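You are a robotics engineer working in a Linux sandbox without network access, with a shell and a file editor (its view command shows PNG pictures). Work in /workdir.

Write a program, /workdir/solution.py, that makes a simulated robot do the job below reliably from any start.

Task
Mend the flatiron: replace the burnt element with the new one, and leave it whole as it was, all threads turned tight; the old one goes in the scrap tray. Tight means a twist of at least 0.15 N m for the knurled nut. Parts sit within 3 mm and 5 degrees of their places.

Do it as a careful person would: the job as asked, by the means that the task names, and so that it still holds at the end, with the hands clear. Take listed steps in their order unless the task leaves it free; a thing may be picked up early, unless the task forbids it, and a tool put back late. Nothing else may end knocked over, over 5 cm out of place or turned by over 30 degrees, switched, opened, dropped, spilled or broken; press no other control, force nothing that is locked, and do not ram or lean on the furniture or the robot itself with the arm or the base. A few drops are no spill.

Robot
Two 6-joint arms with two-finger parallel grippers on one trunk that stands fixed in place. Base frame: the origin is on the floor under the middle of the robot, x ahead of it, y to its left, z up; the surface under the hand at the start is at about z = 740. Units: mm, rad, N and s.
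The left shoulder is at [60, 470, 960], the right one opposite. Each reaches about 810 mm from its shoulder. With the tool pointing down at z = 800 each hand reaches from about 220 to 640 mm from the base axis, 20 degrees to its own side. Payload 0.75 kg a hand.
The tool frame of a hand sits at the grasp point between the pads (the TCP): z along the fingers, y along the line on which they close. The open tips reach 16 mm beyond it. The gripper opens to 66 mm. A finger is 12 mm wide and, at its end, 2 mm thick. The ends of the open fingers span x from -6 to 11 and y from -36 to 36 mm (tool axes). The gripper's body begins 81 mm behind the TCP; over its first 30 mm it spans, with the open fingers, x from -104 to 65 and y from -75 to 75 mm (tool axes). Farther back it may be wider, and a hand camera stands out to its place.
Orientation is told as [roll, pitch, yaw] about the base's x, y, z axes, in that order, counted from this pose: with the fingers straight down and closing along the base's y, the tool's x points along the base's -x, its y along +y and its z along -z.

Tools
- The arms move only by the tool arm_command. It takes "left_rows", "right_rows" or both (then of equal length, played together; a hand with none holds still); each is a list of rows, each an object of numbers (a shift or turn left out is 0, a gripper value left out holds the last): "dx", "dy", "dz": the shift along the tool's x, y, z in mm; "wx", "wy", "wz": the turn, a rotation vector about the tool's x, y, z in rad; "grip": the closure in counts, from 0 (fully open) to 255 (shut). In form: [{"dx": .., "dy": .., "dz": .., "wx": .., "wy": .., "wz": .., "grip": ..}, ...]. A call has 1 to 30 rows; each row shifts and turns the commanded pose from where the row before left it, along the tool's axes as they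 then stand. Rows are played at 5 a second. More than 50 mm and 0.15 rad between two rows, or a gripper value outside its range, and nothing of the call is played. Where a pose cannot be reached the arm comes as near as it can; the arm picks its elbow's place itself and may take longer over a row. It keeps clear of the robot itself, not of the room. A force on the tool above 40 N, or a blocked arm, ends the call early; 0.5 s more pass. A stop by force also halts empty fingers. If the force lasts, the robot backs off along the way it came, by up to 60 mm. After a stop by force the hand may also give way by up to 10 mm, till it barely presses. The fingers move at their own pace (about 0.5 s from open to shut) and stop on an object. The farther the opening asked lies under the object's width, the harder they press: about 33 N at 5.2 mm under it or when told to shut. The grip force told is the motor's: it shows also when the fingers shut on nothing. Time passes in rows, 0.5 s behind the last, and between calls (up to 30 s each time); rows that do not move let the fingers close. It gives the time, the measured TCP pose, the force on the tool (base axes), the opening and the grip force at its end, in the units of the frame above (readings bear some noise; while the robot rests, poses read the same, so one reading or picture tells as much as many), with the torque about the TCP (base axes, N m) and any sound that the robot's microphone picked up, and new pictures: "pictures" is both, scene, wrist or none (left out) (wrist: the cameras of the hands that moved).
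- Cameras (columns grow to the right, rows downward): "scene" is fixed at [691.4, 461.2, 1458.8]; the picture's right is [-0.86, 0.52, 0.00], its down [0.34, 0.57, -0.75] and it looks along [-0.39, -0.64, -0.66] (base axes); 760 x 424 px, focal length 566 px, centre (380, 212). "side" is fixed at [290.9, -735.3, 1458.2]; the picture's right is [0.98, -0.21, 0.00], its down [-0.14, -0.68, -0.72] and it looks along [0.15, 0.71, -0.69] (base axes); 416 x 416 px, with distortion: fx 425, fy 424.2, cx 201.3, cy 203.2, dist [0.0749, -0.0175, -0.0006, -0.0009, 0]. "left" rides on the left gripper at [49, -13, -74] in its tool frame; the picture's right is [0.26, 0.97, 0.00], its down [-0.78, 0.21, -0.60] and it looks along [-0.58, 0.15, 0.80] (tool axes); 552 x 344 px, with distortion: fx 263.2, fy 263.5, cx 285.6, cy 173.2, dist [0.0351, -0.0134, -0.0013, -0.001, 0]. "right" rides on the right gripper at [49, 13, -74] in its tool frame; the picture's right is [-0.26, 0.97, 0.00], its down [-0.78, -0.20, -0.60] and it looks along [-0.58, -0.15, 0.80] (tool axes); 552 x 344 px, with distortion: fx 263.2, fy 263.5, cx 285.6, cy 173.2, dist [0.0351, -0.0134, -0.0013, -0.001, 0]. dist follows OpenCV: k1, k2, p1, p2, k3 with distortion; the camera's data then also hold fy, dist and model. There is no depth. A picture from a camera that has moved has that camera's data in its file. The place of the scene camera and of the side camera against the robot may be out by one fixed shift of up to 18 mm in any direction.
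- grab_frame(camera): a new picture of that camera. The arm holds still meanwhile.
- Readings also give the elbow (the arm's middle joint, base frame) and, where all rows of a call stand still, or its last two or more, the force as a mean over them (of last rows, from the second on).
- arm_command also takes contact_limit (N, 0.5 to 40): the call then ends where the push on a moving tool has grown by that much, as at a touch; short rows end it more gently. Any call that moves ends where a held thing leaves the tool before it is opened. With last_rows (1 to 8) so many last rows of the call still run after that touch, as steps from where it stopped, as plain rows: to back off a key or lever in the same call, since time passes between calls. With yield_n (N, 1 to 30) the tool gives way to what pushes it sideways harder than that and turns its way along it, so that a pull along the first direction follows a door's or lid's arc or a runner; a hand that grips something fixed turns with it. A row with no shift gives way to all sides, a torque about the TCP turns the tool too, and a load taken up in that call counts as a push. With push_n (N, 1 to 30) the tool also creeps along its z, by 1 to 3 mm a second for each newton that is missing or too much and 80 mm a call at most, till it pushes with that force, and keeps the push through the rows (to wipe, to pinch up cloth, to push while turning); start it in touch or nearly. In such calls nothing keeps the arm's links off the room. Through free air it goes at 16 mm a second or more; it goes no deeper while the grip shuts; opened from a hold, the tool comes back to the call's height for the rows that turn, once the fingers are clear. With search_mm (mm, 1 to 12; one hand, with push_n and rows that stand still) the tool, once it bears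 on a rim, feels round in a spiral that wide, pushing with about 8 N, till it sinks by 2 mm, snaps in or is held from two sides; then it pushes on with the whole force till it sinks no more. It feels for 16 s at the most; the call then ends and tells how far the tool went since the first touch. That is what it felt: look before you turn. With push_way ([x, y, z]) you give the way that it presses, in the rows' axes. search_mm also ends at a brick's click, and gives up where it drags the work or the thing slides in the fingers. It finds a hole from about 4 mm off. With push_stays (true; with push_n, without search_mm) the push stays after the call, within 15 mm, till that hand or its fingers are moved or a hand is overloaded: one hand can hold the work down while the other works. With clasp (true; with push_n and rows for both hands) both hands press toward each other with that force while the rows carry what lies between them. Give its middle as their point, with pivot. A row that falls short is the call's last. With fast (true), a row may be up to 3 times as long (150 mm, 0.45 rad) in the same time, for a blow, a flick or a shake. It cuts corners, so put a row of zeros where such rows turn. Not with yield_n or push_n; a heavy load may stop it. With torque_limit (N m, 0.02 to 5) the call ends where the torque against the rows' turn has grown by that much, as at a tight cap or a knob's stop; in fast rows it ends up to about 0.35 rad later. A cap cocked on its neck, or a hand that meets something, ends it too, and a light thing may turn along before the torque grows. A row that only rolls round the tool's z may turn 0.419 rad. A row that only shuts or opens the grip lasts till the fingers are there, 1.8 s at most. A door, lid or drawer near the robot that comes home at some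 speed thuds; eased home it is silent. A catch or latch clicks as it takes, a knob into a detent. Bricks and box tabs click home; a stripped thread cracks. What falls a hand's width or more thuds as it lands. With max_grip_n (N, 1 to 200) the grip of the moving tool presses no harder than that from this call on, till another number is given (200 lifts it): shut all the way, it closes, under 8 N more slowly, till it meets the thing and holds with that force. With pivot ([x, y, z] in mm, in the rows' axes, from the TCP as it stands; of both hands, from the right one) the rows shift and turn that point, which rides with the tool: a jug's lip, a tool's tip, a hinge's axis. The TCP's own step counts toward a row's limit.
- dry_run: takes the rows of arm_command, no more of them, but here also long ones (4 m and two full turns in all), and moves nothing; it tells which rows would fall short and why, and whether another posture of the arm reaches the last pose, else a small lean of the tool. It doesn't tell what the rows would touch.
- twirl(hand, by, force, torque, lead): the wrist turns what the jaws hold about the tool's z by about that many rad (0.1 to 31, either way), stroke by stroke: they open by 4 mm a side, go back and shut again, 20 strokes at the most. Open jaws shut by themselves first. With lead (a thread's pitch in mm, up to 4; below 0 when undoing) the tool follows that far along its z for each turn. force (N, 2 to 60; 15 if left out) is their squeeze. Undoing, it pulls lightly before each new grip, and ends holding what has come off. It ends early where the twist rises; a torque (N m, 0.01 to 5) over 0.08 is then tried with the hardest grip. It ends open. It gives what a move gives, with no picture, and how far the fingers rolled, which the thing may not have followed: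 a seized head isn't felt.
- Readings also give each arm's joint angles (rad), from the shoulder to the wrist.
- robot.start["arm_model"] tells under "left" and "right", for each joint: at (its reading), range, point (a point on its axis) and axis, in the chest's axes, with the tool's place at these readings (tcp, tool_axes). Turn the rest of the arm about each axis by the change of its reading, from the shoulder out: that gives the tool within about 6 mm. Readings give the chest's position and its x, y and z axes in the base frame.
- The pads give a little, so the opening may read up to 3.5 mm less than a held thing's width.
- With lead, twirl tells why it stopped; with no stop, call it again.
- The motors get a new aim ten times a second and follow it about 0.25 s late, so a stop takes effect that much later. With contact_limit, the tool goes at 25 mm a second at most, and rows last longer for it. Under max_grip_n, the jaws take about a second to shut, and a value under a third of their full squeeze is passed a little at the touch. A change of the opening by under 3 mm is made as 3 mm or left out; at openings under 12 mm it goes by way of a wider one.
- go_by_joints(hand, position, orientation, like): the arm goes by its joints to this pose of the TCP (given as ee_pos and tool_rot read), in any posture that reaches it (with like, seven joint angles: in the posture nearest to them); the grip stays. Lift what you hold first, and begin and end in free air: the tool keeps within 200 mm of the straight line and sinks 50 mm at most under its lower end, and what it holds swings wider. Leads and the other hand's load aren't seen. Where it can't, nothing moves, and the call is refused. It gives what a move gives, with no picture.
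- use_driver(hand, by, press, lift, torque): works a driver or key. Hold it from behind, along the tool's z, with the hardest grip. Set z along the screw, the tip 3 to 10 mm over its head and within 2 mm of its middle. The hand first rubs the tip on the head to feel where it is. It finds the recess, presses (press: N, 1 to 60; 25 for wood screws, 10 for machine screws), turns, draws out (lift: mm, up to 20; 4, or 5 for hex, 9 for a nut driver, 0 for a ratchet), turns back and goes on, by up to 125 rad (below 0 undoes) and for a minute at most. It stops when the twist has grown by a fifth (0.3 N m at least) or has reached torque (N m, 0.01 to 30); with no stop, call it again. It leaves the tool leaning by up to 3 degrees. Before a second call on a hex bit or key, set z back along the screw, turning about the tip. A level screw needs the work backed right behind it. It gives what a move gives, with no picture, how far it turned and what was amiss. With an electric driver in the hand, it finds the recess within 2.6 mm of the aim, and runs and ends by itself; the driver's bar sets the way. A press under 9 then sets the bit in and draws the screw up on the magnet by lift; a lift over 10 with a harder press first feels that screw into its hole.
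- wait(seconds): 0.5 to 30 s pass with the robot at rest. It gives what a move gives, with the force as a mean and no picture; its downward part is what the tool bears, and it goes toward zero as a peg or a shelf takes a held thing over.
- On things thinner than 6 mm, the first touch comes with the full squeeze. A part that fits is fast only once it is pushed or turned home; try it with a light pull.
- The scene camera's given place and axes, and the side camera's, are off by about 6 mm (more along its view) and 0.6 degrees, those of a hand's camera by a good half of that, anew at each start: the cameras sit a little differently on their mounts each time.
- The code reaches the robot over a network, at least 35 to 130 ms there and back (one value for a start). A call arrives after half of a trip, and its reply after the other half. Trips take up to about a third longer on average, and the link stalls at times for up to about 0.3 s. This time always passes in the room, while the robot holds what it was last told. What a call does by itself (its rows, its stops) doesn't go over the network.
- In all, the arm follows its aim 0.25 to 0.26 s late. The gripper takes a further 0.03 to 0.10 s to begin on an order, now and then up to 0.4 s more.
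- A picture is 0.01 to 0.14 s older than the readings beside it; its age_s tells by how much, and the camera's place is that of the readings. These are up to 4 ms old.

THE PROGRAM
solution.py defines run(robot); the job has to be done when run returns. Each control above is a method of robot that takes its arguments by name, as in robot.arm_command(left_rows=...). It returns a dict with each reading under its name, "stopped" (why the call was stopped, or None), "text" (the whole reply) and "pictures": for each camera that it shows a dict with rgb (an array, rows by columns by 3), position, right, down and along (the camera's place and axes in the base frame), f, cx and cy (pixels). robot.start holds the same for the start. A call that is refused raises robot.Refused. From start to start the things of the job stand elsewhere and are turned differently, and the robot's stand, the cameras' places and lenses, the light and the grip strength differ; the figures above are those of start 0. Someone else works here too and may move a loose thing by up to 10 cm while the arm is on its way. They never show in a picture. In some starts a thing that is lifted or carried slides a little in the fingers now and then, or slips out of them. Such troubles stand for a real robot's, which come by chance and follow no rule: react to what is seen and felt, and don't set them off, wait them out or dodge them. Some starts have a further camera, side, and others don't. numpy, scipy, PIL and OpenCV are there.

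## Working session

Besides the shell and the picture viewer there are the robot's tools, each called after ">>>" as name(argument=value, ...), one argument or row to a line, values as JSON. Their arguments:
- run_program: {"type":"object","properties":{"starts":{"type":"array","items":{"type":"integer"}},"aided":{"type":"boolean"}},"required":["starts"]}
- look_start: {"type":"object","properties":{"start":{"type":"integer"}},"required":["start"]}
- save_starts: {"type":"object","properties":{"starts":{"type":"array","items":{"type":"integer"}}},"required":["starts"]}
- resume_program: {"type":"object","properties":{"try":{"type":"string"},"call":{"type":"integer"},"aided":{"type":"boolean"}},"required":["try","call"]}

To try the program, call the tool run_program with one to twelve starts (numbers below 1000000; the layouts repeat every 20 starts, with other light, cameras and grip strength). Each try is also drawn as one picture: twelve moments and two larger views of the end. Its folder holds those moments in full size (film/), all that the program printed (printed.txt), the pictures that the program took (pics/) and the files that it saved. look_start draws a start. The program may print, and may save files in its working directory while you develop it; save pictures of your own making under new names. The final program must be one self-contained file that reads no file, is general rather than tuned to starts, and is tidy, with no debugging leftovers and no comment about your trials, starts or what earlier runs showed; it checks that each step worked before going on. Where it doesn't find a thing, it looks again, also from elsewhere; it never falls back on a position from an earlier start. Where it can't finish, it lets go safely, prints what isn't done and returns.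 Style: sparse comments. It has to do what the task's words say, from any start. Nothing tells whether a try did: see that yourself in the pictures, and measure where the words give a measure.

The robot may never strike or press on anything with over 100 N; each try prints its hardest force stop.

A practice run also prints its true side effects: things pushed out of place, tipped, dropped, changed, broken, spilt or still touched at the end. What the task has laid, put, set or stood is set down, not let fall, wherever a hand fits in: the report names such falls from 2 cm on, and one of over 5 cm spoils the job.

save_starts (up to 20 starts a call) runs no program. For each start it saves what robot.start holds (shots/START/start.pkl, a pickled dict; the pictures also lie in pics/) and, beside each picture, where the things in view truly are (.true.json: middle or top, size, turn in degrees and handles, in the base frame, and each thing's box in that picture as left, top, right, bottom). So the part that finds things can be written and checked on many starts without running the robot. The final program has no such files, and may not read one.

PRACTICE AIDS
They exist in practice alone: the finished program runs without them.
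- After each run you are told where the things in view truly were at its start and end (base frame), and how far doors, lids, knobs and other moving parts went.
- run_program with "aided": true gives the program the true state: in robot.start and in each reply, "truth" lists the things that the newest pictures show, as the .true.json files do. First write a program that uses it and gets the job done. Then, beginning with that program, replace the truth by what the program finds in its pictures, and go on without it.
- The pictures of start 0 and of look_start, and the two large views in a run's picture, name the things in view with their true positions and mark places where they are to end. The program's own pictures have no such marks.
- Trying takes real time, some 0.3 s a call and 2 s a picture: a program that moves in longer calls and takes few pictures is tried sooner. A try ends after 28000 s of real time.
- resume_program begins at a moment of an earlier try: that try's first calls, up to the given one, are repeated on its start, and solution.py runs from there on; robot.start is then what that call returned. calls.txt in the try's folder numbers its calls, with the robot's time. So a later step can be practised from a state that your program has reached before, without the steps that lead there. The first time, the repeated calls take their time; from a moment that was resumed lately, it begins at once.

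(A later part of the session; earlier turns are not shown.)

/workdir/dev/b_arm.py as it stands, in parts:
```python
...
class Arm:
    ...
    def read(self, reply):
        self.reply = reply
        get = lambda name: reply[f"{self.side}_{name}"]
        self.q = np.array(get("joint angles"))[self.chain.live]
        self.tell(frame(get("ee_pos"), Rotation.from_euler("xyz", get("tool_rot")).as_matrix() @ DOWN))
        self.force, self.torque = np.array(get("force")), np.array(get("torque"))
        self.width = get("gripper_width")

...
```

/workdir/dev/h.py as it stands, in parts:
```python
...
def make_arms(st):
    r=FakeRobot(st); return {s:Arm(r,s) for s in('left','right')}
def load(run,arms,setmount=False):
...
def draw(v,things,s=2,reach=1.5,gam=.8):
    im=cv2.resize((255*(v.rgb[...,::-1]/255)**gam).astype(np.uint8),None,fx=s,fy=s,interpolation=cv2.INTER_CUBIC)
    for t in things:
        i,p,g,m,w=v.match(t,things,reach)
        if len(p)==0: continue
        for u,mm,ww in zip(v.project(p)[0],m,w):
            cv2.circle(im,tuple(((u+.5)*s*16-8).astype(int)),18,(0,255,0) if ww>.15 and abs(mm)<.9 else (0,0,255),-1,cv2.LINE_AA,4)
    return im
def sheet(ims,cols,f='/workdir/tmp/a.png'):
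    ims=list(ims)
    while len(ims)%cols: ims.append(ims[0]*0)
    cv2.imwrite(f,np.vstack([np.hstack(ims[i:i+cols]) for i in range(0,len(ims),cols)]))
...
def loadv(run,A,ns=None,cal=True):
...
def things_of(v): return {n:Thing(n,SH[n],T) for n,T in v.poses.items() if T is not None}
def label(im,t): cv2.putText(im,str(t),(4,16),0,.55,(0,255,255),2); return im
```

>>> run_program(
  starts=[100,105],
)

```text
start 100: the program ran to its end; ended at 129 s after 66 calls; force stops 0; side effects: none; picture: runs/016_start100/film.png
truly, at the start (base frame, mm): new element middle [360.0, 106.0, 773.0], turned -90.0 degrees; iron cover middle [360.0, -138.0, 804.0], turned -90.0 degrees; knurled nut middle [360.0, -202.0, 802.0], turned -90.0 degrees; knurled nut middle [360.0, -47.0, 802.0], turned -90.0 degrees; scrap top [420.0, -343.0, 756.0], turned -90.0 degrees; sole plate middle [360.0, -138.0, 779.0], turned -90.0 degrees; iron repair board middle [420.0, -100.0, 751.0], turned -90.0 degrees; thread cop middle [390.0, 275.0, 775.0], turned -90.0 degrees; wedge pusher middle [472.0, 275.0, 791.0], turned -90.0 degrees; binding tape roll middle [308.0, 275.0, 750.0], turned -90.0 degrees; coil drift middle [532.0, 275.0, 803.0], turned -90.0 degrees; scrap tray middle [420.0, -343.0, 763.0], turned -90.0 degrees; tool stand middle [502.0, 275.0, 754.0], turned -90.0 degrees
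truly, at the end (base frame, mm): new element middle [360.0, 106.0, 773.0], turned -90.0 degrees; iron cover middle [360.0, -138.0, 804.0], turned -90.0 degrees; knurled nut middle [360.0, -202.0, 802.0], turned -90.0 degrees; knurled nut middle [360.0, -47.0, 802.0], turned -90.0 degrees; scrap top [420.0, -343.0, 756.0], turned -90.0 degrees; sole plate middle [360.0, -138.0, 779.0], turned -90.0 degrees; iron repair board middle [420.0, -100.0, 751.0], turned -90.0 degrees; duster middle [403.0, 463.0, 771.0], its own corners [[386.0, 465.0, 751.0], [421.0, 377.0, 764.0], [403.0, 504.0, 767.0], [433.0, 563.0, 768.0]], 18% lying open; thread cop middle [390.0, 275.0, 775.0], turned -90.0 degrees; wedge pusher middle [472.0, 275.0, 791.0], turned -90.0 degrees; caddy middle [430.0, 450.0, 790.0], turned -90.0 degrees; binding tape roll middle [308.0, 275.0, 750.0], turned -90.0 degrees; coil drift middle [532.0, 275.0, 803.0], turned -90.0 degrees; scrap tray middle [420.0, -343.0, 763.0], turned -90.0 degrees; tool stand middle [502.0, 275.0, 754.0], turned -90.0 degrees; flatiron leaflet middle [731.0, -216.0, 873.0], turned -89.0 degrees

start 105: the program ran to its end; ended at 136 s after 73 calls; force stops 0; side effects: none; picture: runs/016_start105/film.png
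truly, at the start (base frame, mm): new element middle [460.0, 206.0, 773.0], turned -90.0 degrees; iron cover middle [460.0, -38.0, 804.0], turned -90.0 degrees; knurled nut middle [460.0, -102.0, 802.0], turned -90.0 degrees; knurled nut middle [460.0, 53.0, 802.0], turned -90.0 degrees; scrap top [520.0, -243.0, 756.0], turned -90.0 degrees; scrap tray middle [520.0, -243.0, 763.0], turned -90.0 degrees; sole plate middle [460.0, -38.0, 779.0], turned -90.0 degrees; iron repair board middle [520.0, 0.0, 751.0], turned -90.0 degrees; binding tape roll middle [408.0, 375.0, 750.0], turned -90.0 degrees
truly, at the end (base frame, mm): new element middle [460.0, 206.0, 773.0], turned -90.0 degrees; iron cover middle [459.0, -37.0, 804.0], turned -90.0 degrees; knurled nut middle [459.0, -101.0, 802.0], turned -90.0 degrees; knurled nut middle [459.0, 54.0, 802.0], turned -90.0 degrees; scrap top [520.0, -243.0, 756.0], turned -90.0 degrees; sole plate middle [459.0, -38.0, 779.0], turned -90.0 degrees; iron repair board middle [520.0, 0.0, 751.0], turned -90.0 degrees; binding tape roll middle [408.0, 375.0, 750.0], turned -90.0 degrees; thread cop middle [490.0, 375.0, 775.0], turned -90.0 degrees; scrap tray middle [520.0, -243.0, 763.0], turned -90.0 degrees; wedge pusher middle [572.0, 375.0, 791.0], turned -90.0 degrees; duster middle [503.0, 563.0, 771.0], its own corners [[486.0, 565.0, 751.0], [521.0, 477.0, 764.0], [503.0, 604.0, 767.0], [533.0, 663.0, 768.0]], 18% lying open; coil drift middle [632.0, 375.0, 803.0], turned -90.0 degrees; tool stand middle [602.0, 375.0, 754.0], turned -90.0 degrees; caddy middle [530.0, 550.0, 790.0], turned -90.0 degrees; flatiron leaflet middle [822.0, 20.0, 873.0], turned -89.0 degrees
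```

```bash
cd /workdir; cut -c1-200 runs/016_start100/log.txt; echo; grep -v '^#' runs/016_start105/log.txt | cut -c1-220
```

```text
#1 2s t=2.0 7r r p [ 329.9 -419.   991.7] e [-0.1  1.   1.7] [0.2 0.  0.1] F [4.2 1.9 0.2] T [-0.08  0.07  0.01] w 66.0 0.1  
#2 3s t=2.8 1r l p [351.6  11.5 993.9] e [ 0.1 -0.3 -0. ] [-0.  0.  0.] F [ 2.  -2.7  1.5] T [ 0.07  0.1  -0.03] w 66.0 0.0  
#3 7s t=4.9 7r l p [323.3 189.4 938.5] e [-1.6  0.5 -0.5] [-0.1  0.1 -0.3] F [ 2.5 -3.1 -0.2] T [0.1  0.09 0.  ] w 66.0 0.0  
#4 snap left [0.1 0.  0.1]
#5 11s t=7.4 9r l p [373.   88.9 960.3] e [-0.3  0.7 -1.5] [-0.3  0.  -0. ] F [-4.3  5.4 -1.7] T [-0.07 -0.13  0.02] w 66.0 0.1  
#6 snap left [ 0.3  0.1 -0.2]
#7 15s t=10.1 10r l p [313.1 105.5 895.6] e [-0.9  1.1 -0.6] [-0.1  0.2  0.1] F [ 2.6 -3.8 -0.6] T [0.1  0.12 0.04] w 66.0 0.0  
#8 snap left [-0.  -0.2  0.2]
#9 18s t=12.1 6r l p [288.6 117.9 923. ] e [-0.1  1.4  0.3] [-0.  -0.3 -0.1] F [-1.1  3.5 -0.9] T [-0.13  0.    0.08] w 66.0 0.1  
#10 snap left [-0.1 -0.2  0.1]
#11 23s t=15.1 11r l p [436.4 141.3 900.9] e [-1.7  3.  -4.3] [0.4 0.7 0. ] F [-5.6  3.4 -0.4] T [ 0.03 -0.16  0.02] w 66.0 0.1  
#12 snap left [-0.1 -0.3 -0.4]
#13 28s t=17.8 10r l p [420.5 249.6 947.9] e [-0.2 -0.3 -1.4] [-0.  -0.   0.1] F [ 4.5 -2.7  0. ] T [0.02 0.13 0.05] w 66.0 0.1  
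#14 snap left [-0.1 -0.  -0.3]
#15 32s t=20.5 10r l p [387.  293.4 950.7] e [-1.5 -0.1  0.8] [0.1 0.5 0.1] F [ 2.2 -2.2 -1.1] T [-0.04 -0.12 -0.05] w 66.0 0.0  
#16 snap left [ 0.1 -0.1 -0. ]
#17 36s t=23.2 10r l p [330.1 420.8 990.1] e [0.1 0.8 0.1] [-0.4 -0.5 -0.2] F [ 2.5 -0.8  0. ] T [ 0.   -0.12 -0.02] w 66.0 0.0  
#18 37s t=24.0 1r r p [ 329.8 -419.2  991.6] e [-0.2  0.8  1.6] [0.2 0.  0. ] F [3.  1.5 2.1] T [-0.04  0.11  0.01] w 66.0 0.0  
#19 41s t=27.2 13r r p [ 323.7 -187.4  934.8] e [-1.7 -0.2 -2.4] [-0.2  0.4  0.1] F [-2.7 -2.5  0.3] T [-0.07  0.12 -0.02] w 66.0 0.1  
#20 snap right [ 0.1 -0.2 -0.3]
#21 45s t=29.8 9r r p [372.8 -86.8 959.4] e [ 0.6  0.3 -0.5] [-0.3  0.1 -0. ] F [-5.  -5.5 -2.3] T [ 0.05 -0.12 -0.01] w 66.0 0.0  
#22 snap right [ 0.2 -0.1  0. ]
#23 49s t=32.5 10r r p [ 313.1 -105.4  891.4] e [-0.1 -2.  -2.7] [-0.5  0.   0.2] F [ 2.1  5.  -1.4] T [-0.1   0.11 -0.01] w 66.0 0.1  
#24 snap right [0.2 0.1 0.3]
#25 53s t=34.4 6r r p [ 286.5 -116.4  920.5] e [-1.6  0.1  0.2] [0.4 0.1 0.1] F [-1.5 -4.7 -1. ] T [ 0.1   0.04 -0.01] w 66.0 0.1  
#26 snap right [-0.  -0.   0.3]
#27 57s t=37.3 11r r p [ 436.2 -139.6  902.1] e [-0.2 -1.1 -1.2] [-0.1  0.1 -0.1] F [-6.  -3.4  0. ] T [-0.03 -0.11 -0.02] w 66.0 0.0  
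#28 snap right [ 0.2 -0.1  0.5]
#29 61s t=40.0 10r r p [ 420.4 -249.5  945.8] e [-0.2  1.5 -1.3] [-0.1  0.3 -0.1] F [4.6 2.7 0.6] T [ 0.    0.08 -0.01] w 66.0 0.2  
#30 snap right [-0.1  0.1  0.3]
#31 65s t=42.8 10r r p [ 385.9 -294.7  946.8] e [-1.3 -0.7 -1.1] [-0.1  0.3 -0.1] F [ 3.5  1.7 -1.5] T [ 0.02 -0.12  0.03] w 66.0 0.1  
#32 snap right [ 0.3 -0.3  0.2]
  search cover [26, 28, 30, 32] True [ 358.34 -122.55  761.07   -1.03   -0.43  -89.57] 0.59 moved None 7.5s
#33 91s t=55.7 13r r p [ 311.4 -123.5  898.7] e [ 1.4 -0.6  1. ] [ 0.  -0.1  0. ] F [-2.1 -3.1 -0.2] T [ 0.02 -0.01 -0.01] w 66.0 0.1  
#34 snap right [-0.2 -0.   0.6]
#35 96s t=59.0 13r r p [ 342.8 -168.   896.6] e [ 1.6 -0.3 -1.1] [ 0.5 -0.3  0.2] F [ 4.9  3.8 -0.5] T [-0.1   0.07  0.03] w 66.0 0.1  
#36 snap right [-0.2  0.1  0.3]
#37 101s t=61.7 10r r p [ 331.  -417.8  991.6] e [1.  2.2 1.6] [ 0.3 -1.2 -0.2] F [ 1.6  1.2 -1.3] T [ 0.06 -0.1   0.  ] w 66.0 0.1  
#38 107s t=65.8 17r l p [282.6 -93.3 879.1] e [-2.2  1.2 -0.7] [ 0.7 -0.1  0. ] F [-2.3  8.7 -1.1] T [-0.16  0.03  0.02] w 66.0 0.1  
#39 snap left [ 0.1 -0.1 -0.4]
#40 113s t=69.3 14r l p [355.2 -53.5 885.6] e [-1.4 -0.4 -1.5] [ 0.3 -0.2 -0.1] F [-4.5  8.6 -0.9] T [-0.04 -0.12  0.05] w 66.0 0.1  
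#41 snap left [-0.2 -0.3  0.1]
  search board [34, 36, 39, 41] True [ 418.13 -139.12  751.67   -0.76   -0.19  -89.87] 0.55 moved None 3.8s
  search new element [34, 36, 39, 41] True [357.5  118.38 759.57  -0.52   0.15 -89.87] 0.83 moved None 8.6s
  search scrap tray [34, 36, 39, 41] True [ 419.09 -338.27  748.16   -0.23    0.34    0.34] 0.61 moved None 7.3s
  cal [-0.04 -0.18  0.31 -0.65  0.28  0.18 -0.41 -2.38 -0.54  0.22 -0.16  0.01 -6.79  0.66  4.45  0.18  0.55 -0.08]
  cal [-0.15  0.27 -0.1   1.36 -1.22  4.44 -3.18 -0.65 -1.28  0.13 -0.22 -0.03 -5.06 -0.42  4.93 -0.02 -0.01  0.  ]
==== checkpoint survey at call 41, 139s
nudges [0.19 0.19 0.23 0.03 0.02 0.03]
board [ 419.05 -132.37  752.77    0.01   -0.    -89.8 ] 0.67
scrap tray [ 419.09 -338.27  748.16   -0.23    0.34    0.34] 0.61
sole [ 359.69 -123.65  752.55   -0.01   -0.    -89.8 ] 0
new element [358.81 115.76 762.05  -0.     0.   -89.8 ] 0.88
cover [ 359.69 -123.65  762.55   -0.01   -0.    -89.8 ] 0.76
front nut [ 359.97 -201.04  794.55   -0.01   -0.    -89.8 ] 0
rear nut [359.42 -46.24 794.54  -0.01  -0.   -89.8 ] 0
#42 172s t=96.6 7r l p [ 358.4 -148.6  867.4] e [-1.8  0.4 -1.4] [ 0.5 -0.1 -0.1] F [-2.4  3.6  1.1] T [ 0.09  0.01 -0.06] w 66.0 0.1  
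#43 snap left [-0.4 -0.2 -1. ]
#44 175s t=97.7 2r l p [ 359.4 -148.   871.3] e [ 1.4  0.8 -3.8] [0.4 0.2 0.3] F [-1.8  3.4 -1.4] T [-0.11 -0.02  0.05] w 66.0 0.1  
#45 179s t=100.5 11r l p [ 315.5 -172.5  871.4] e [-0.8  0.3 -3.7] [ 0.2 -0.1 -0.1] F [-2.1  9.4  0.3] T [-0.09 -0.01 -0.07] w 66.0 0.0  
#46 181s t=101.5 2r l p [ 316.2 -173.4  868.9] e [-0.2 -0.6  0.1] [0.3 0.1 0.2] F [-2.1  9.4  1.7] T [ 0.05 -0.05  0.03] w 66.0 0.0  
#47 snap left [ 0.3 -0.1 -0.2]
check left [-0.17 -0.92  0.04 -0.   -0.   -0.02] 0.78 51
check left [ 1.16 -2.03 -1.28  0.   -0.   -0.09] 0.65 106
#48 184s t=102.7 2r l p [ 316.7 -174.1  877.2] e [ 0.2 -0.6  2.2] [-0.   0.2 -0.1] F [-0.4  4.3 -1.2] T [-0.1  -0.07 -0.06] w 66.0 0.0  
#49 189s t=105.9 13r l p [357.7 -23.4 876.5] e [2.8 1.3 1.6] [-0.  -0.1  0.6] F [-3.9  7.3 -1. ] T [-0.04 -0.12 -0.04] w 66.0 0.0  
#50 190s t=106.9 2r l p [359.5 -26.3 870.7] e [ 4.6 -1.6  1.9] [-0.9 -0.6  0.4] F [ 0.1 -1.2  1.8] T [0.08 0.09 0.02] w 66.0 0.1  
#51 snap left [-0.2  0.  -0. ]
#52 195s t=109.8 11r l p [338.7 -38.4 868.6] e [-0.1  0.  -0.2] [ 0.2 -0.1  0.1] F [-1.   3.2  0.3] T [-0.05  0.01 -0.05] w 66.0 0.0  
#53 snap left [ 0.  -0.2 -0.4]
check left [ 0.1  -0.28  0.31  0.01  0.   -0.02] 0.87 206
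check left [ 0.39 -0.5  -0.78  0.    0.   -0.03] 0.94 108
#54 201s t=113.6 15r l p [333.7 418.9 994.5] e [ 3.7 -1.1  4.5] [-0.9 -1.1  0.1] F [ 3.8 -0.5  0.1] T [-0.04  0.01 -0.04] w 66.0 0.0  
#55 205s t=116.0 9r r p [ 338.7 -200.9  868.9] e [-0.9 -0.   0.1] [ 0.1 -0.   0.7] F [-3.8 -2.4  0.6] T [-0.15  0.08  0.03] w 66.0 0.1  
#56 snap right [0.3 0.1 0.3]
#57 210s t=118.9 11r r p [ 349.4 -219.5  866.4] e [ 0.6 -1.5 -2.4] [-0.4  0.5 -0.2] F [ 3.5  3.1 -0.8] T [-0.06  0.05 -0.02] w 66.0 0.1  
#58 snap right [-0.   0.1  0.3]
check right [ 0.63 -0.19 -1.08  0.    0.   -0.12] 0.97 104
check right [ 0.37  0.1  -1.08 -0.    0.    0.05] 0.97 173
#59 212s t=120.1 2r r p [ 349.4 -219.5  873. ] e [-0.  -0.1 -0.1] [-0.1  0.1  0. ] F [ 0.4  0.6 -3.1] T [ 0.07 -0.12 -0.01] w 66.0 0.0  
#60 216s t=122.5 9r r p [338.  -50.5 873.6] e [-1.5  0.1  0.5] [-0.5  0.  -0. ] F [-3.8 -5.2 -0.3] T [ 0.09 -0.1   0.02] w 66.0 0.1  
#61 217s t=123.5 2r r p [338.1 -50.  868.7] e [-1.4  0.5 -0.1] [-0.2 -0.2 -0.1] F [ 0.  -0.3  1.7] T [-0.07  0.1  -0.01] w 66.0 0.0  
#62 snap right [0.1 0.2 0.3]
#63 220s t=124.6 2r r p [340.2 -49.3 873.5] e [2.  0.5 0.6] [-0.1  0.1  0.1] F [ 0.4  0.7 -1.6] T [-0.02  0.02 -0.01] w 66.0 0.2  
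#64 224s t=127.6 12r r p [353.2 -65.9 871.6] e [ 0.8 -0.6 -1.3] [ 0. -0.  0.] F [ 4.4  5.5 -1. ] T [-0.07  0.05 -0.01] w 66.0 0.1  
#65 225s t=128.6 2r r p [352.9 -65.1 868.3] e [ 0.5  0.2 -0.4] [-0. -0.  0.] F [0.3 1.2 2.1] T [-0.12  0.08  0.02] w 66.0 0.1  
#66 snap right [0.  0.3 0.3]
check right [ 0.49  0.81 -0.75 -0.    0.01 -0.01] 0.98 110
check right [ 0.31  0.8  -0.95 -0.    0.    0.09] 0.91 91

  search cover [26, 28, 30, 32] True [454.6  -22.61 760.17   0.41  -0.44 -90.12] 0.73 moved None 7.0s
  search board [34, 36, 39, 41] True [512.42  -6.23 750.12   0.46  -0.11 -89.84] 0.57 moved None 4.0s
  search new element [34, 36, 39, 41] True [453.59 217.48 759.98  -0.17   0.07 -89.69] 0.9 moved None 9.1s
  search scrap tray [34, 36, 39, 41] True [ 515.06 -239.76  748.64   -0.3     0.09    0.24] 0.67 moved None 8.1s
  cal [-0.32  0.71  0.05  0.88  1.71  0.63  1.2   0.02  0.39  0.01 -0.29  0.05  2.98 -0.06 -4.22  0.23  0.28  0.01]
  cal [ 0.04 -0.13  0.17  0.82  0.09  0.61 -1.1  -1.3   0.42  0.16  0.58  0.01 -1.69  0.44  3.07  0.06 -0.17 -0.36]
==== checkpoint survey at call 41, 144s
nudges [0.21 0.18 0.16 0.04 0.05 0.04]
board [512.47  -1.78 749.46   0.01  -0.01 -89.91] 0.66
scrap tray [ 515.06 -239.76  748.64   -0.3     0.09    0.24] 0.67
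sole [454.36 -23.88 749.3   -0.    -0.   -89.95] 0
new element [453.69 215.59 759.28  -0.01   0.01 -89.81] 0.92
cover [454.36 -23.88 759.3   -0.    -0.   -89.95] 0.86
front nut [ 454.42 -101.28  791.3    -0.     -0.    -89.95] 0
rear nut [454.29  53.52 791.29  -0.    -0.   -89.95] 0
check left [-0.09 -0.39  0.01 -0.    0.01 -0.24] 0.9 49
check left [-1.02 -0.76 -0.39 -0.    0.01  0.02] 0.74 125
check left [-0.87  0.04 -0.05 -0.01  0.01 -0.21] 0.96 177
check left [-0.71  0.41 -0.69 -0.    0.01 -0.25] 0.96 159
check right [-0.38  1.01 -0.53  0.    0.   -0.3 ] 0.96 125
check right [-0.42  1.3  -0.35 -0.    0.   -0.1 ] 0.9 170
check right [-0.25  1.85 -0.94 -0.    0.01 -0.22] 0.75 104
check right [-0.85  2.26 -0.57  0.    0.01 -0.15] 0.96 84
```

```bash
cd /workdir && sed -n '/checkpoint/,$p' runs/016_start105/log.txt | grep '^#' | cut -c1-170; cat > tmp/p.py <<'E'
exec(open('/workdir/dev/h.py').read())
A=make_arms(0); V=loadv('016_start100',A)
T=things_of(V[-1])
sheet([label(draw(v,list(T.values()),1),v.n) for v in V[:18]],3)
E
python3 tmp/p.py
```

```text
#42 178s t=97.4 6r l p [447.5 -68.5 870.2] e [-0.3  1.1 -1.2] [ 0.7 -0.   0. ] F [-4.9  6.9  0.3] T [ 0.13  0.04 -0.02] w 66.0 0.0  
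#43 180s t=98.3 2r l p [448.7 -72.8 867.9] e [ 0.9 -3.3  2.4] [-0.7 -0.2 -0.2] F [ 2.1 -2.7  1.1] T [ 0.11  0.03 -0.01] w 66.0 0.1  
#44 snap left [ 0.1 -0.2  0. ]
#45 182s t=99.4 2r l p [450.7 -72.9 876.2] e [1.9 0.2 4.2] [-0.  -0.6  0.3] F [-5.9  7.8 -0.7] T [-0.09 -0.07  0.05] w 66.0 0.1  
#46 193s t=102.4 12r l p [421.1 -88.3 872.5] e [-0.1 -0.1  0.6] [-0.1  0.2 -0.4] F [-2.5  7.   0.8] T [-0.07  0.   -0.05] w 66.0 0.1  
#47 194s t=103.4 2r l p [420.2 -87.3 859.9] e [-0.9  0.9 -5.5] [ 0.4  0.3 -0. ] F [-2.5  6.6  0.2] T [-0.13  0.03 -0.05] w 66.0 0.1  
#48 snap left [-0.  -0.2  0.4]
#49 196s t=104.5 2r l p [417.8 -87.1 863.4] e [-2.4  0.4 -8.5] [ 0.8  0.6 -0.7] F [-1.1  2.6 -2. ] T [-0.08 -0.07 -0.01] w 66.0 0.1  
#50 204s t=107.3 11r l p [450.5  64.  873.4] e [2.3 0.3 1.5] [-0.1 -0.2  0.6] F [-6.2  5.6 -0.7] T [-0.05 -0.1   0.  ] w 66.0 0.0  
#51 205s t=108.3 2r l p [450.   64.5 865.8] e [1.8 0.8 0.3] [-0.2 -0.1  0.2] F [-0.7  0.8  1.5] T [ 0.   -0.01 -0.02] w 66.0 0.1  
#52 snap left [-0.2 -0.1  0.2]
#53 207s t=109.4 2r l p [448.3  63.5 867.8] e [-1.5 -0.9 -1.9] [ 0.   0.  -0.4] F [-1.4  0.9 -1.8] T [-0.08 -0.01 -0.03] w 66.0 0.0  
#54 212s t=112.4 12r l p [442.   52.8 871.8] e [-0.4 -1.   2.1] [-0.  -0.1  0.2] F [-5.2  5.8 -0.3] T [-0.07 -0.1   0.01] w 66.0 0.1  
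#55 214s t=113.4 2r l p [441.5  53.2 865. ] e [-0.9 -0.7 -0.5] [ 0.1 -0.  -0.3] F [ 1.8 -1.9  1.7] T [ 0.11  0.05 -0.03] w 66.0 0.1  
#56 snap left [-0.1  0.1  0.1]
#57 216s t=114.5 2r l p [441.1  54.  867.1] e [-0.3  0.6 -2.6] [ 0.2  0.1 -0. ] F [-1.2  2.6 -2.2] T [-0.13 -0.04 -0.04] w 66.0 0.1  
#58 220s t=117.7 13r l p [328.4 421.  988.3] e [-1.6  1.  -1.7] [-0.1 -0.5  0.2] F [ 3.8 -0.4  0.5] T [-0.02 -0.1   0.03] w 66.0 0.0  
#59 225s t=120.7 12r r p [ 435.2 -101.6  866.3] e [-2.5 -0.2 -3.4] [-0.2  0.3 -0.1] F [-5.3 -4.3 -0.4] T [ 0.14 -0.05  0.03] w 66.0 0.0  
#60 226s t=121.7 2r r p [438.1 -98.7 864.9] e [ 0.4  2.7 -0.5] [ 0.4 -0.5 -0.1] F [-4.5 -4.9 -0.4] T [-0.06  0.14  0.01] w 66.0 0.0  
#61 snap right [-0.1 -0.2 -0.1]
#62 228s t=122.7 2r r p [438.2 -98.8 868.4] e [ 0.1  0.1 -1.1] [-0.2  0.2 -0. ] F [ 2.5  2.5 -0.5] T [-0.05  0.07  0.02] w 66.0 0.2  
#63 234s t=125.7 12r r p [ 443.3 -115.5  864.2] e [-2.2 -0.  -5.3] [-0.3  0.4  0.1] F [ 6.6  6.3 -1. ] T [-0.11  0.07  0.  ] w 66.0 0.1  
#64 235s t=126.7 2r r p [ 444.4 -116.1  864.4] e [-1.1 -0.6 -1.1] [-0.3  0.4  0.1] F [ 4.   3.4 -0.9] T [-0.07  0.11  0.02] w 66.0 0.1  
#65 snap right [0.4 0.3 0.1]
#66 237s t=127.8 2r r p [ 443.6 -116.8  869.3] e [-1.1 -1.  -2.3] [-0.4  0.4  0. ] F [-0.8  0.  -2.8] T [ 0.09 -0.1   0.  ] w 66.0 0.1  
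#67 241s t=130.4 10r r p [424.7  44.1 869.9] e [ 0.2 -0.4 -1.8] [-0.1  0.3 -0. ] F [-5.9 -8.7 -1.7] T [ 0.15 -0.05  0.02] w 66.0 0.0  
#68 242s t=131.3 2r r p [426.4  45.3 866. ] e [1.9 0.8 0.5] [ 0.2 -0.2 -0. ] F [ 5.9 10.7 -0.1] T [-0.12  0.08 -0.03] w 66.0 0.1  
#69 snap right [ 0.1 -0.2  0. ]
#70 244s t=132.5 2r r p [427.4  44.7 870.4] e [ 0.9 -0.4 -1.3] [-0.3 -0.   0.1] F [ 7.1 10.6  0.1] T [-0.14  0.11 -0.02] w 66.0 0.0  
#71 248s t=135.4 12r r p [446.7  23.1 871.5] e [ 0.9 -0.5 -0.3] [-0.4 -0.5 -0.1] F [-6.2 -8.3 -0.6] T [ 0.06 -0.1  -0.04] w 66.0 0.0  
#72 249s t=136.4 2r r p [445.3  23.2 864.1] e [-0.6 -0.4 -1.4] [-0.   0.  -0.1] F [1.  1.3 1.5] T [-0.13  0.03  0.03] w 66.0 0.0  
#73 snap right [0.3 0.1 0.4]
```

View /workdir/tmp/a.png

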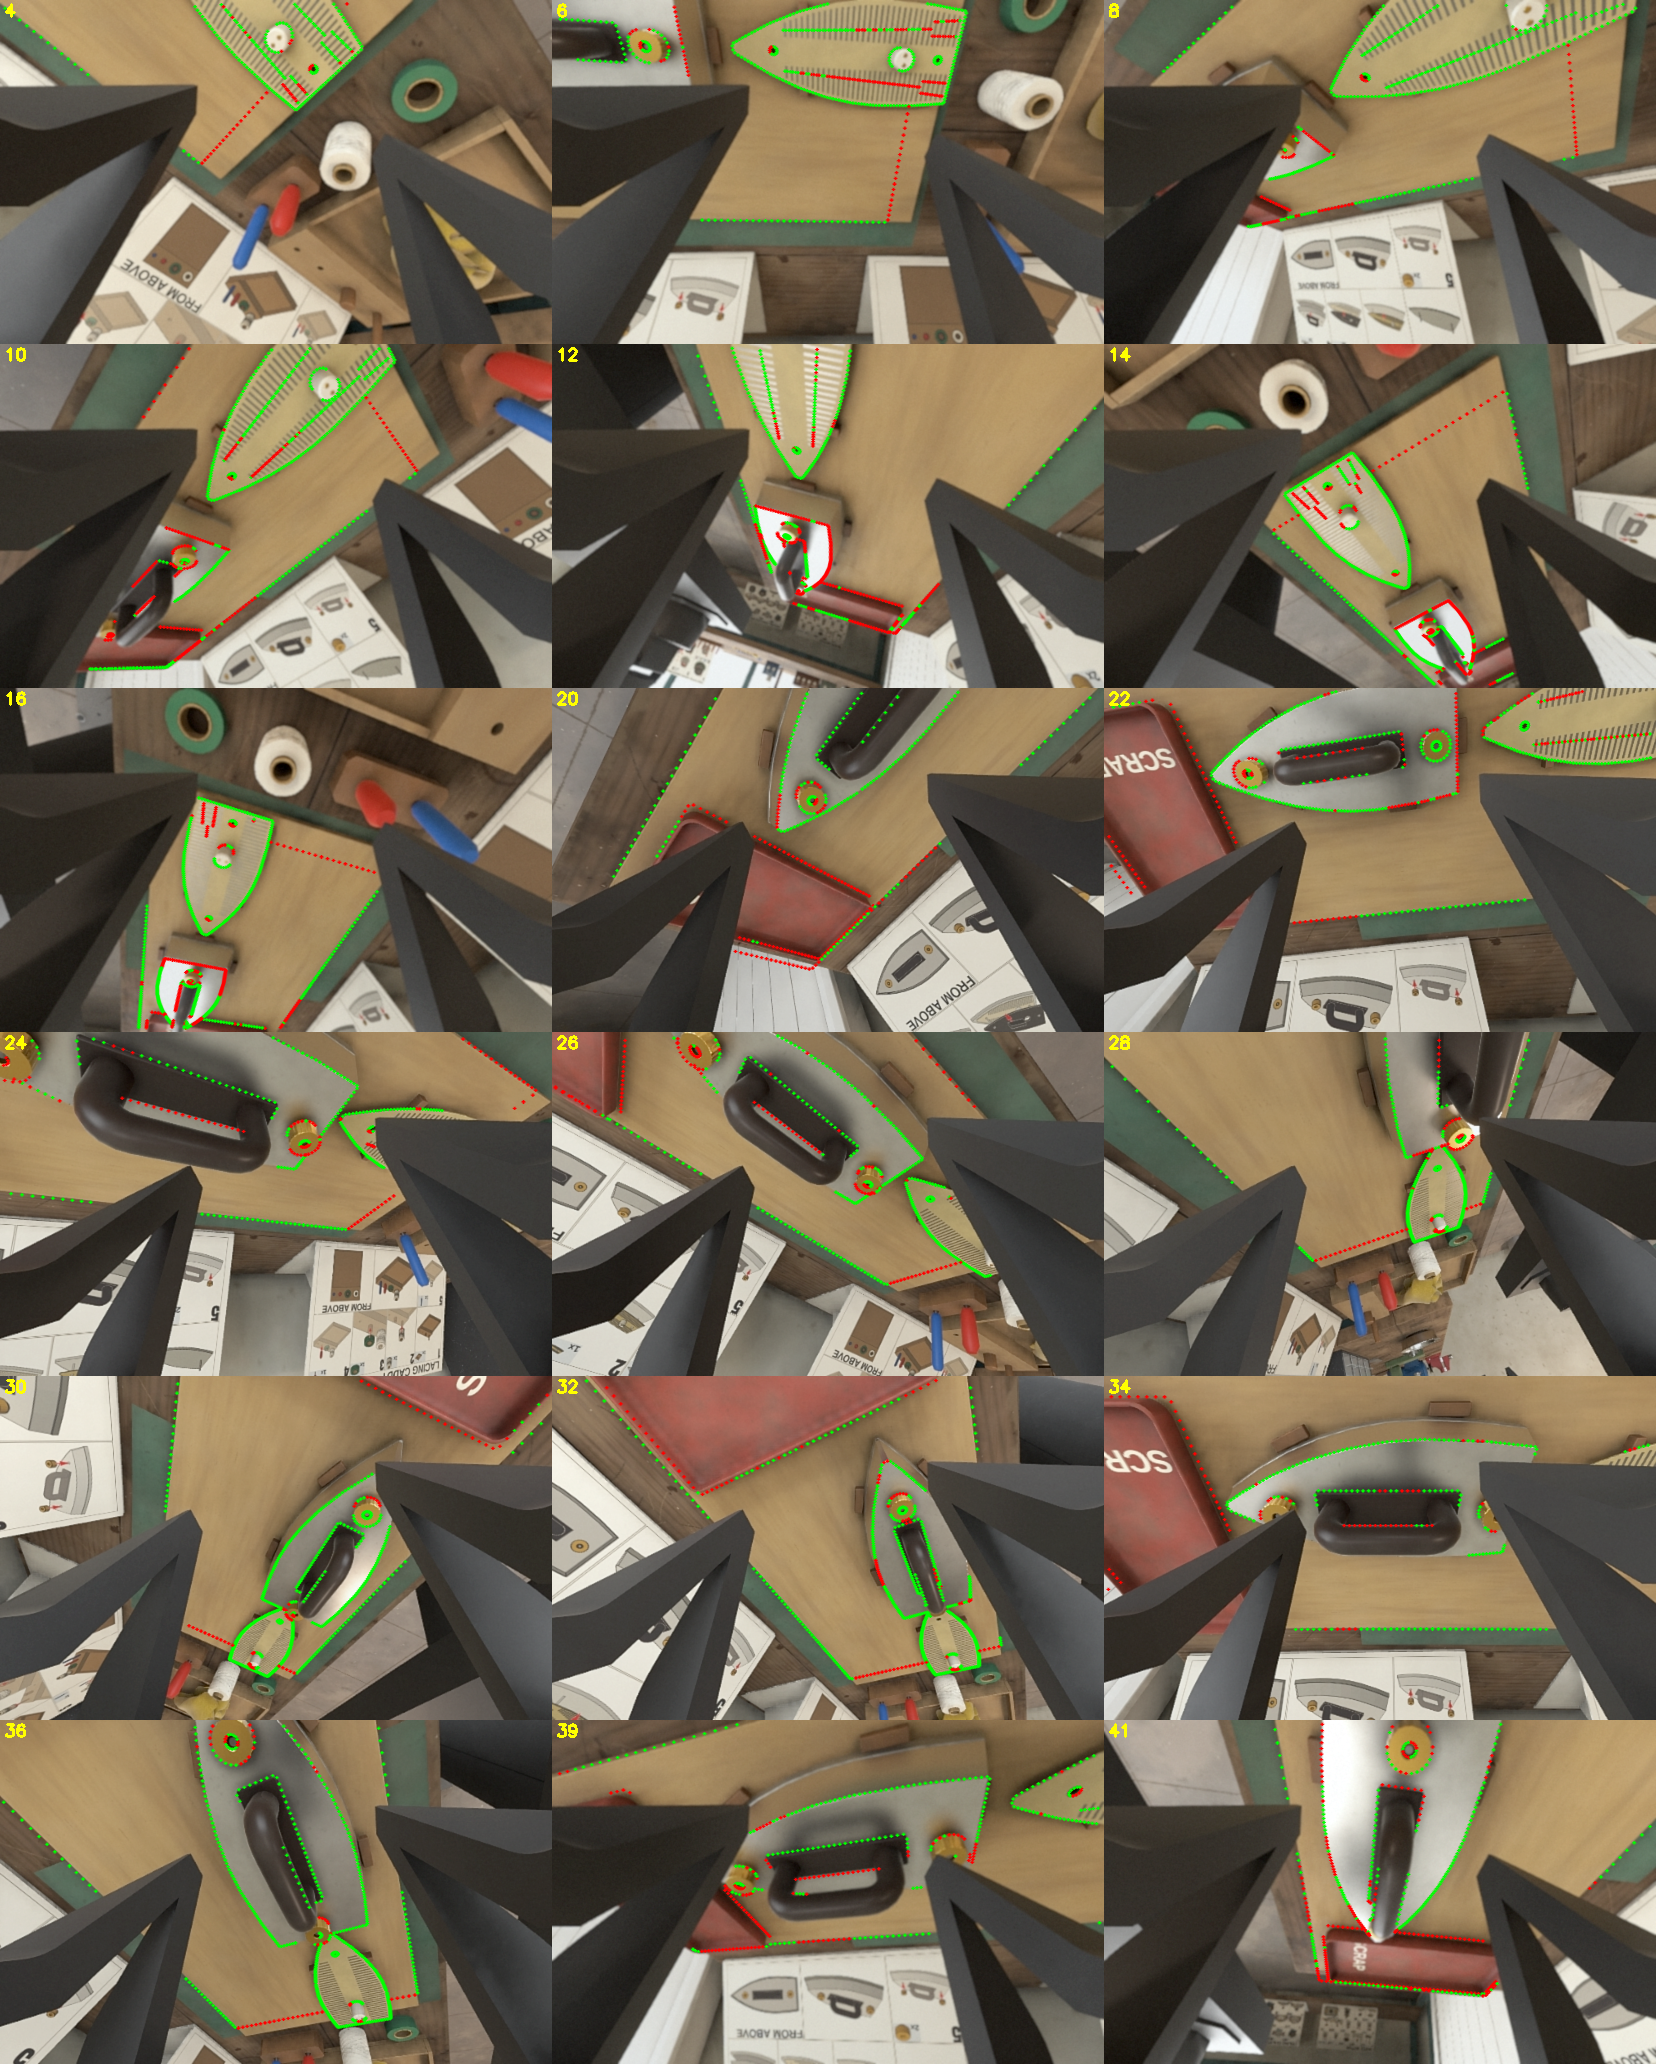

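```bash
cd /workdir && cat dev/e7.py; cut -c1-190 runs/011_start1/printed.txt | sed -n 20,75p; tail -5 runs/014_start1/calls.txt; python3 -c "
import pickle
L=pickle.load(open('runs/014_start1/log.pkl','rb'))
seen={}
for l in L:
    for t in l['d'].get('truth',[]): seen[(t['name'],tuple(round(c/15) for c in t.get('centre',[0,0,0])))]=(t.get('centre'),t.get('yaw'),t.get('tilt'))
for k,v in seen.items(): print(k[0],v)
"
```

```text
import time
def nutoff(A,p,h,park):
    G=lambda z: hand_pose([p[0],p[1],z],h)@frame([-1,0,0])
    A.grip(29); A.move(G(870)); show(A); 
    for z in (835,825,819,815.5): A.move(G(z)); show(A)
    def mine(d): return min(truth(d,'knurled nut'),key=lambda n:abs(n[0][1]-p[1]))
    S=1.35
    A.send(A.roll(S/2)); show(A,'rolled')
    A.grip(0); show(A,'grip')
    d=A.send(A.roll(-S,.35)); show(A,'first'); say(mine(d))
    for i in range(16):
        rows=[]; t=time.time()
        for k in range(3):
            rows+=[jaws(28)]+A.roll(S,.35)+[jaws(17)]+A.roll(-S,.35)
        d=A.send(rows); show(A,i); say('   ',mine(d),time.time()-t)
        if d['stopped']: return False
        if i>=9:
            A.send([jaws(28)]+A.roll(S/2)+[jaws(14)]); T=A.pose; A.goal=T
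            A.move(raised(T,10),step=5,free=False); show(A,'pull'); say('   ',mine(A.reply))
            if A.pose[2,3]-T[2,3]>6: break
            A.grip(28); A.move(G(820)); A.move(G(817)); show(A,'back'); A.send(A.roll(-S/2))
    else: return False
    A.move(raised(T,30),step=10); show(A,'lift'); say(truth(A.reply,'knurled nut'))
    if A.width<15 or A.pose[2,3]-T[2,3]<24: return False
    P=lambda z:hand_pose([park[0],park[1],z],h)
    A.move(P(850)); A.move(P(800)); A.move(P(785)); show(A); snap(A,'nut')
    A.move(P(771),step=5,free=False); show(A); say(truth(A.reply,'knurled nut'))
    A.grip(36); A.move(P(900)); return True
def run(robot):
    L,R=arms(robot); h=math.pi/2
    L.move(hand_pose([400,200,950],-h)); show(L)
    R.move(hand_pose([350,-150,950],h)); show(R)
    if not nutoff(R,(352.3,-102.7),h,(292,-140)): return
    R.move(hand_pose([350,-260,950],h))
    if not nutoff(L,(352.5,54),-h,(292,100)): return
    C=lambda z,x=352.4,y=-26: hand_pose([x,y,z],-h)@frame([-2,0,0])
    L.grip(45); L.move(C(900)); snap(L,'cover above'); L.settle(C(860)); L.move(C(845)); show(L); snap(L,'cover open')
    L.grip(0); show(L,'cover grip'); snap(L,'cover grip')
    for z in (855,870,890,920): L.move(C(z),step=8); show(L); say(truth(L.reply,'iron cover'))
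    snap(L,'cover up'); say(L.reply['truth'])
287 563.6 s arm_command
288 565.9 s arm_command
289 566.7 s arm_command
290 569.4 s arm_command
291 570.2 s arm_command
new element ([360.0, 206.0, 773.0], -90.0, 0)
pressure plate ([491.0, -62.0, 762.0], -89.0, 0)
iron cover ([492.0, 177.0, 794.0], -90.0, 0)
knurled nut ([300.0, -142.0, 760.0], -135.0, 0)
knurled nut ([297.0, 98.0, 760.0], 61.0, 0)
burnt element ([359.0, -35.0, 773.0], -90.0, 0)
scrap (None, -90.0, None)
iron repair board ([420.0, 0.0, 751.0], -90.0, 0)
sole plate ([359.0, -39.0, 779.0], -90.0, 0)
thread cop ([390.0, 375.0, 775.0], -90.0, 0)
wedge pusher ([472.0, 375.0, 791.0], -90.0, 0)
scrap tray ([420.0, -243.0, 763.0], -90.0, 0)
flatiron leaflet ([713.0, 24.0, 873.0], -84.0, 0)
binding tape roll ([308.0, 375.0, 750.0], -90.0, 0)
coil drift ([532.0, 375.0, 803.0], -90.0, 0)
tool stand ([502.0, 375.0, 754.0], -90.0, 0)
duster ([403.0, 563.0, 771.0], None, None)
burnt element ([357.0, -37.0, 833.0], -90.0, 0)
burnt element ([424.0, -241.0, 767.0], 0.0, 0)
iron cover ([474.0, 202.0, 794.0], -90.0, 0)
new element ([359.0, 208.0, 832.0], -89.0, 1)
new element ([363.0, -30.0, 823.0], -89.0, 1)
```

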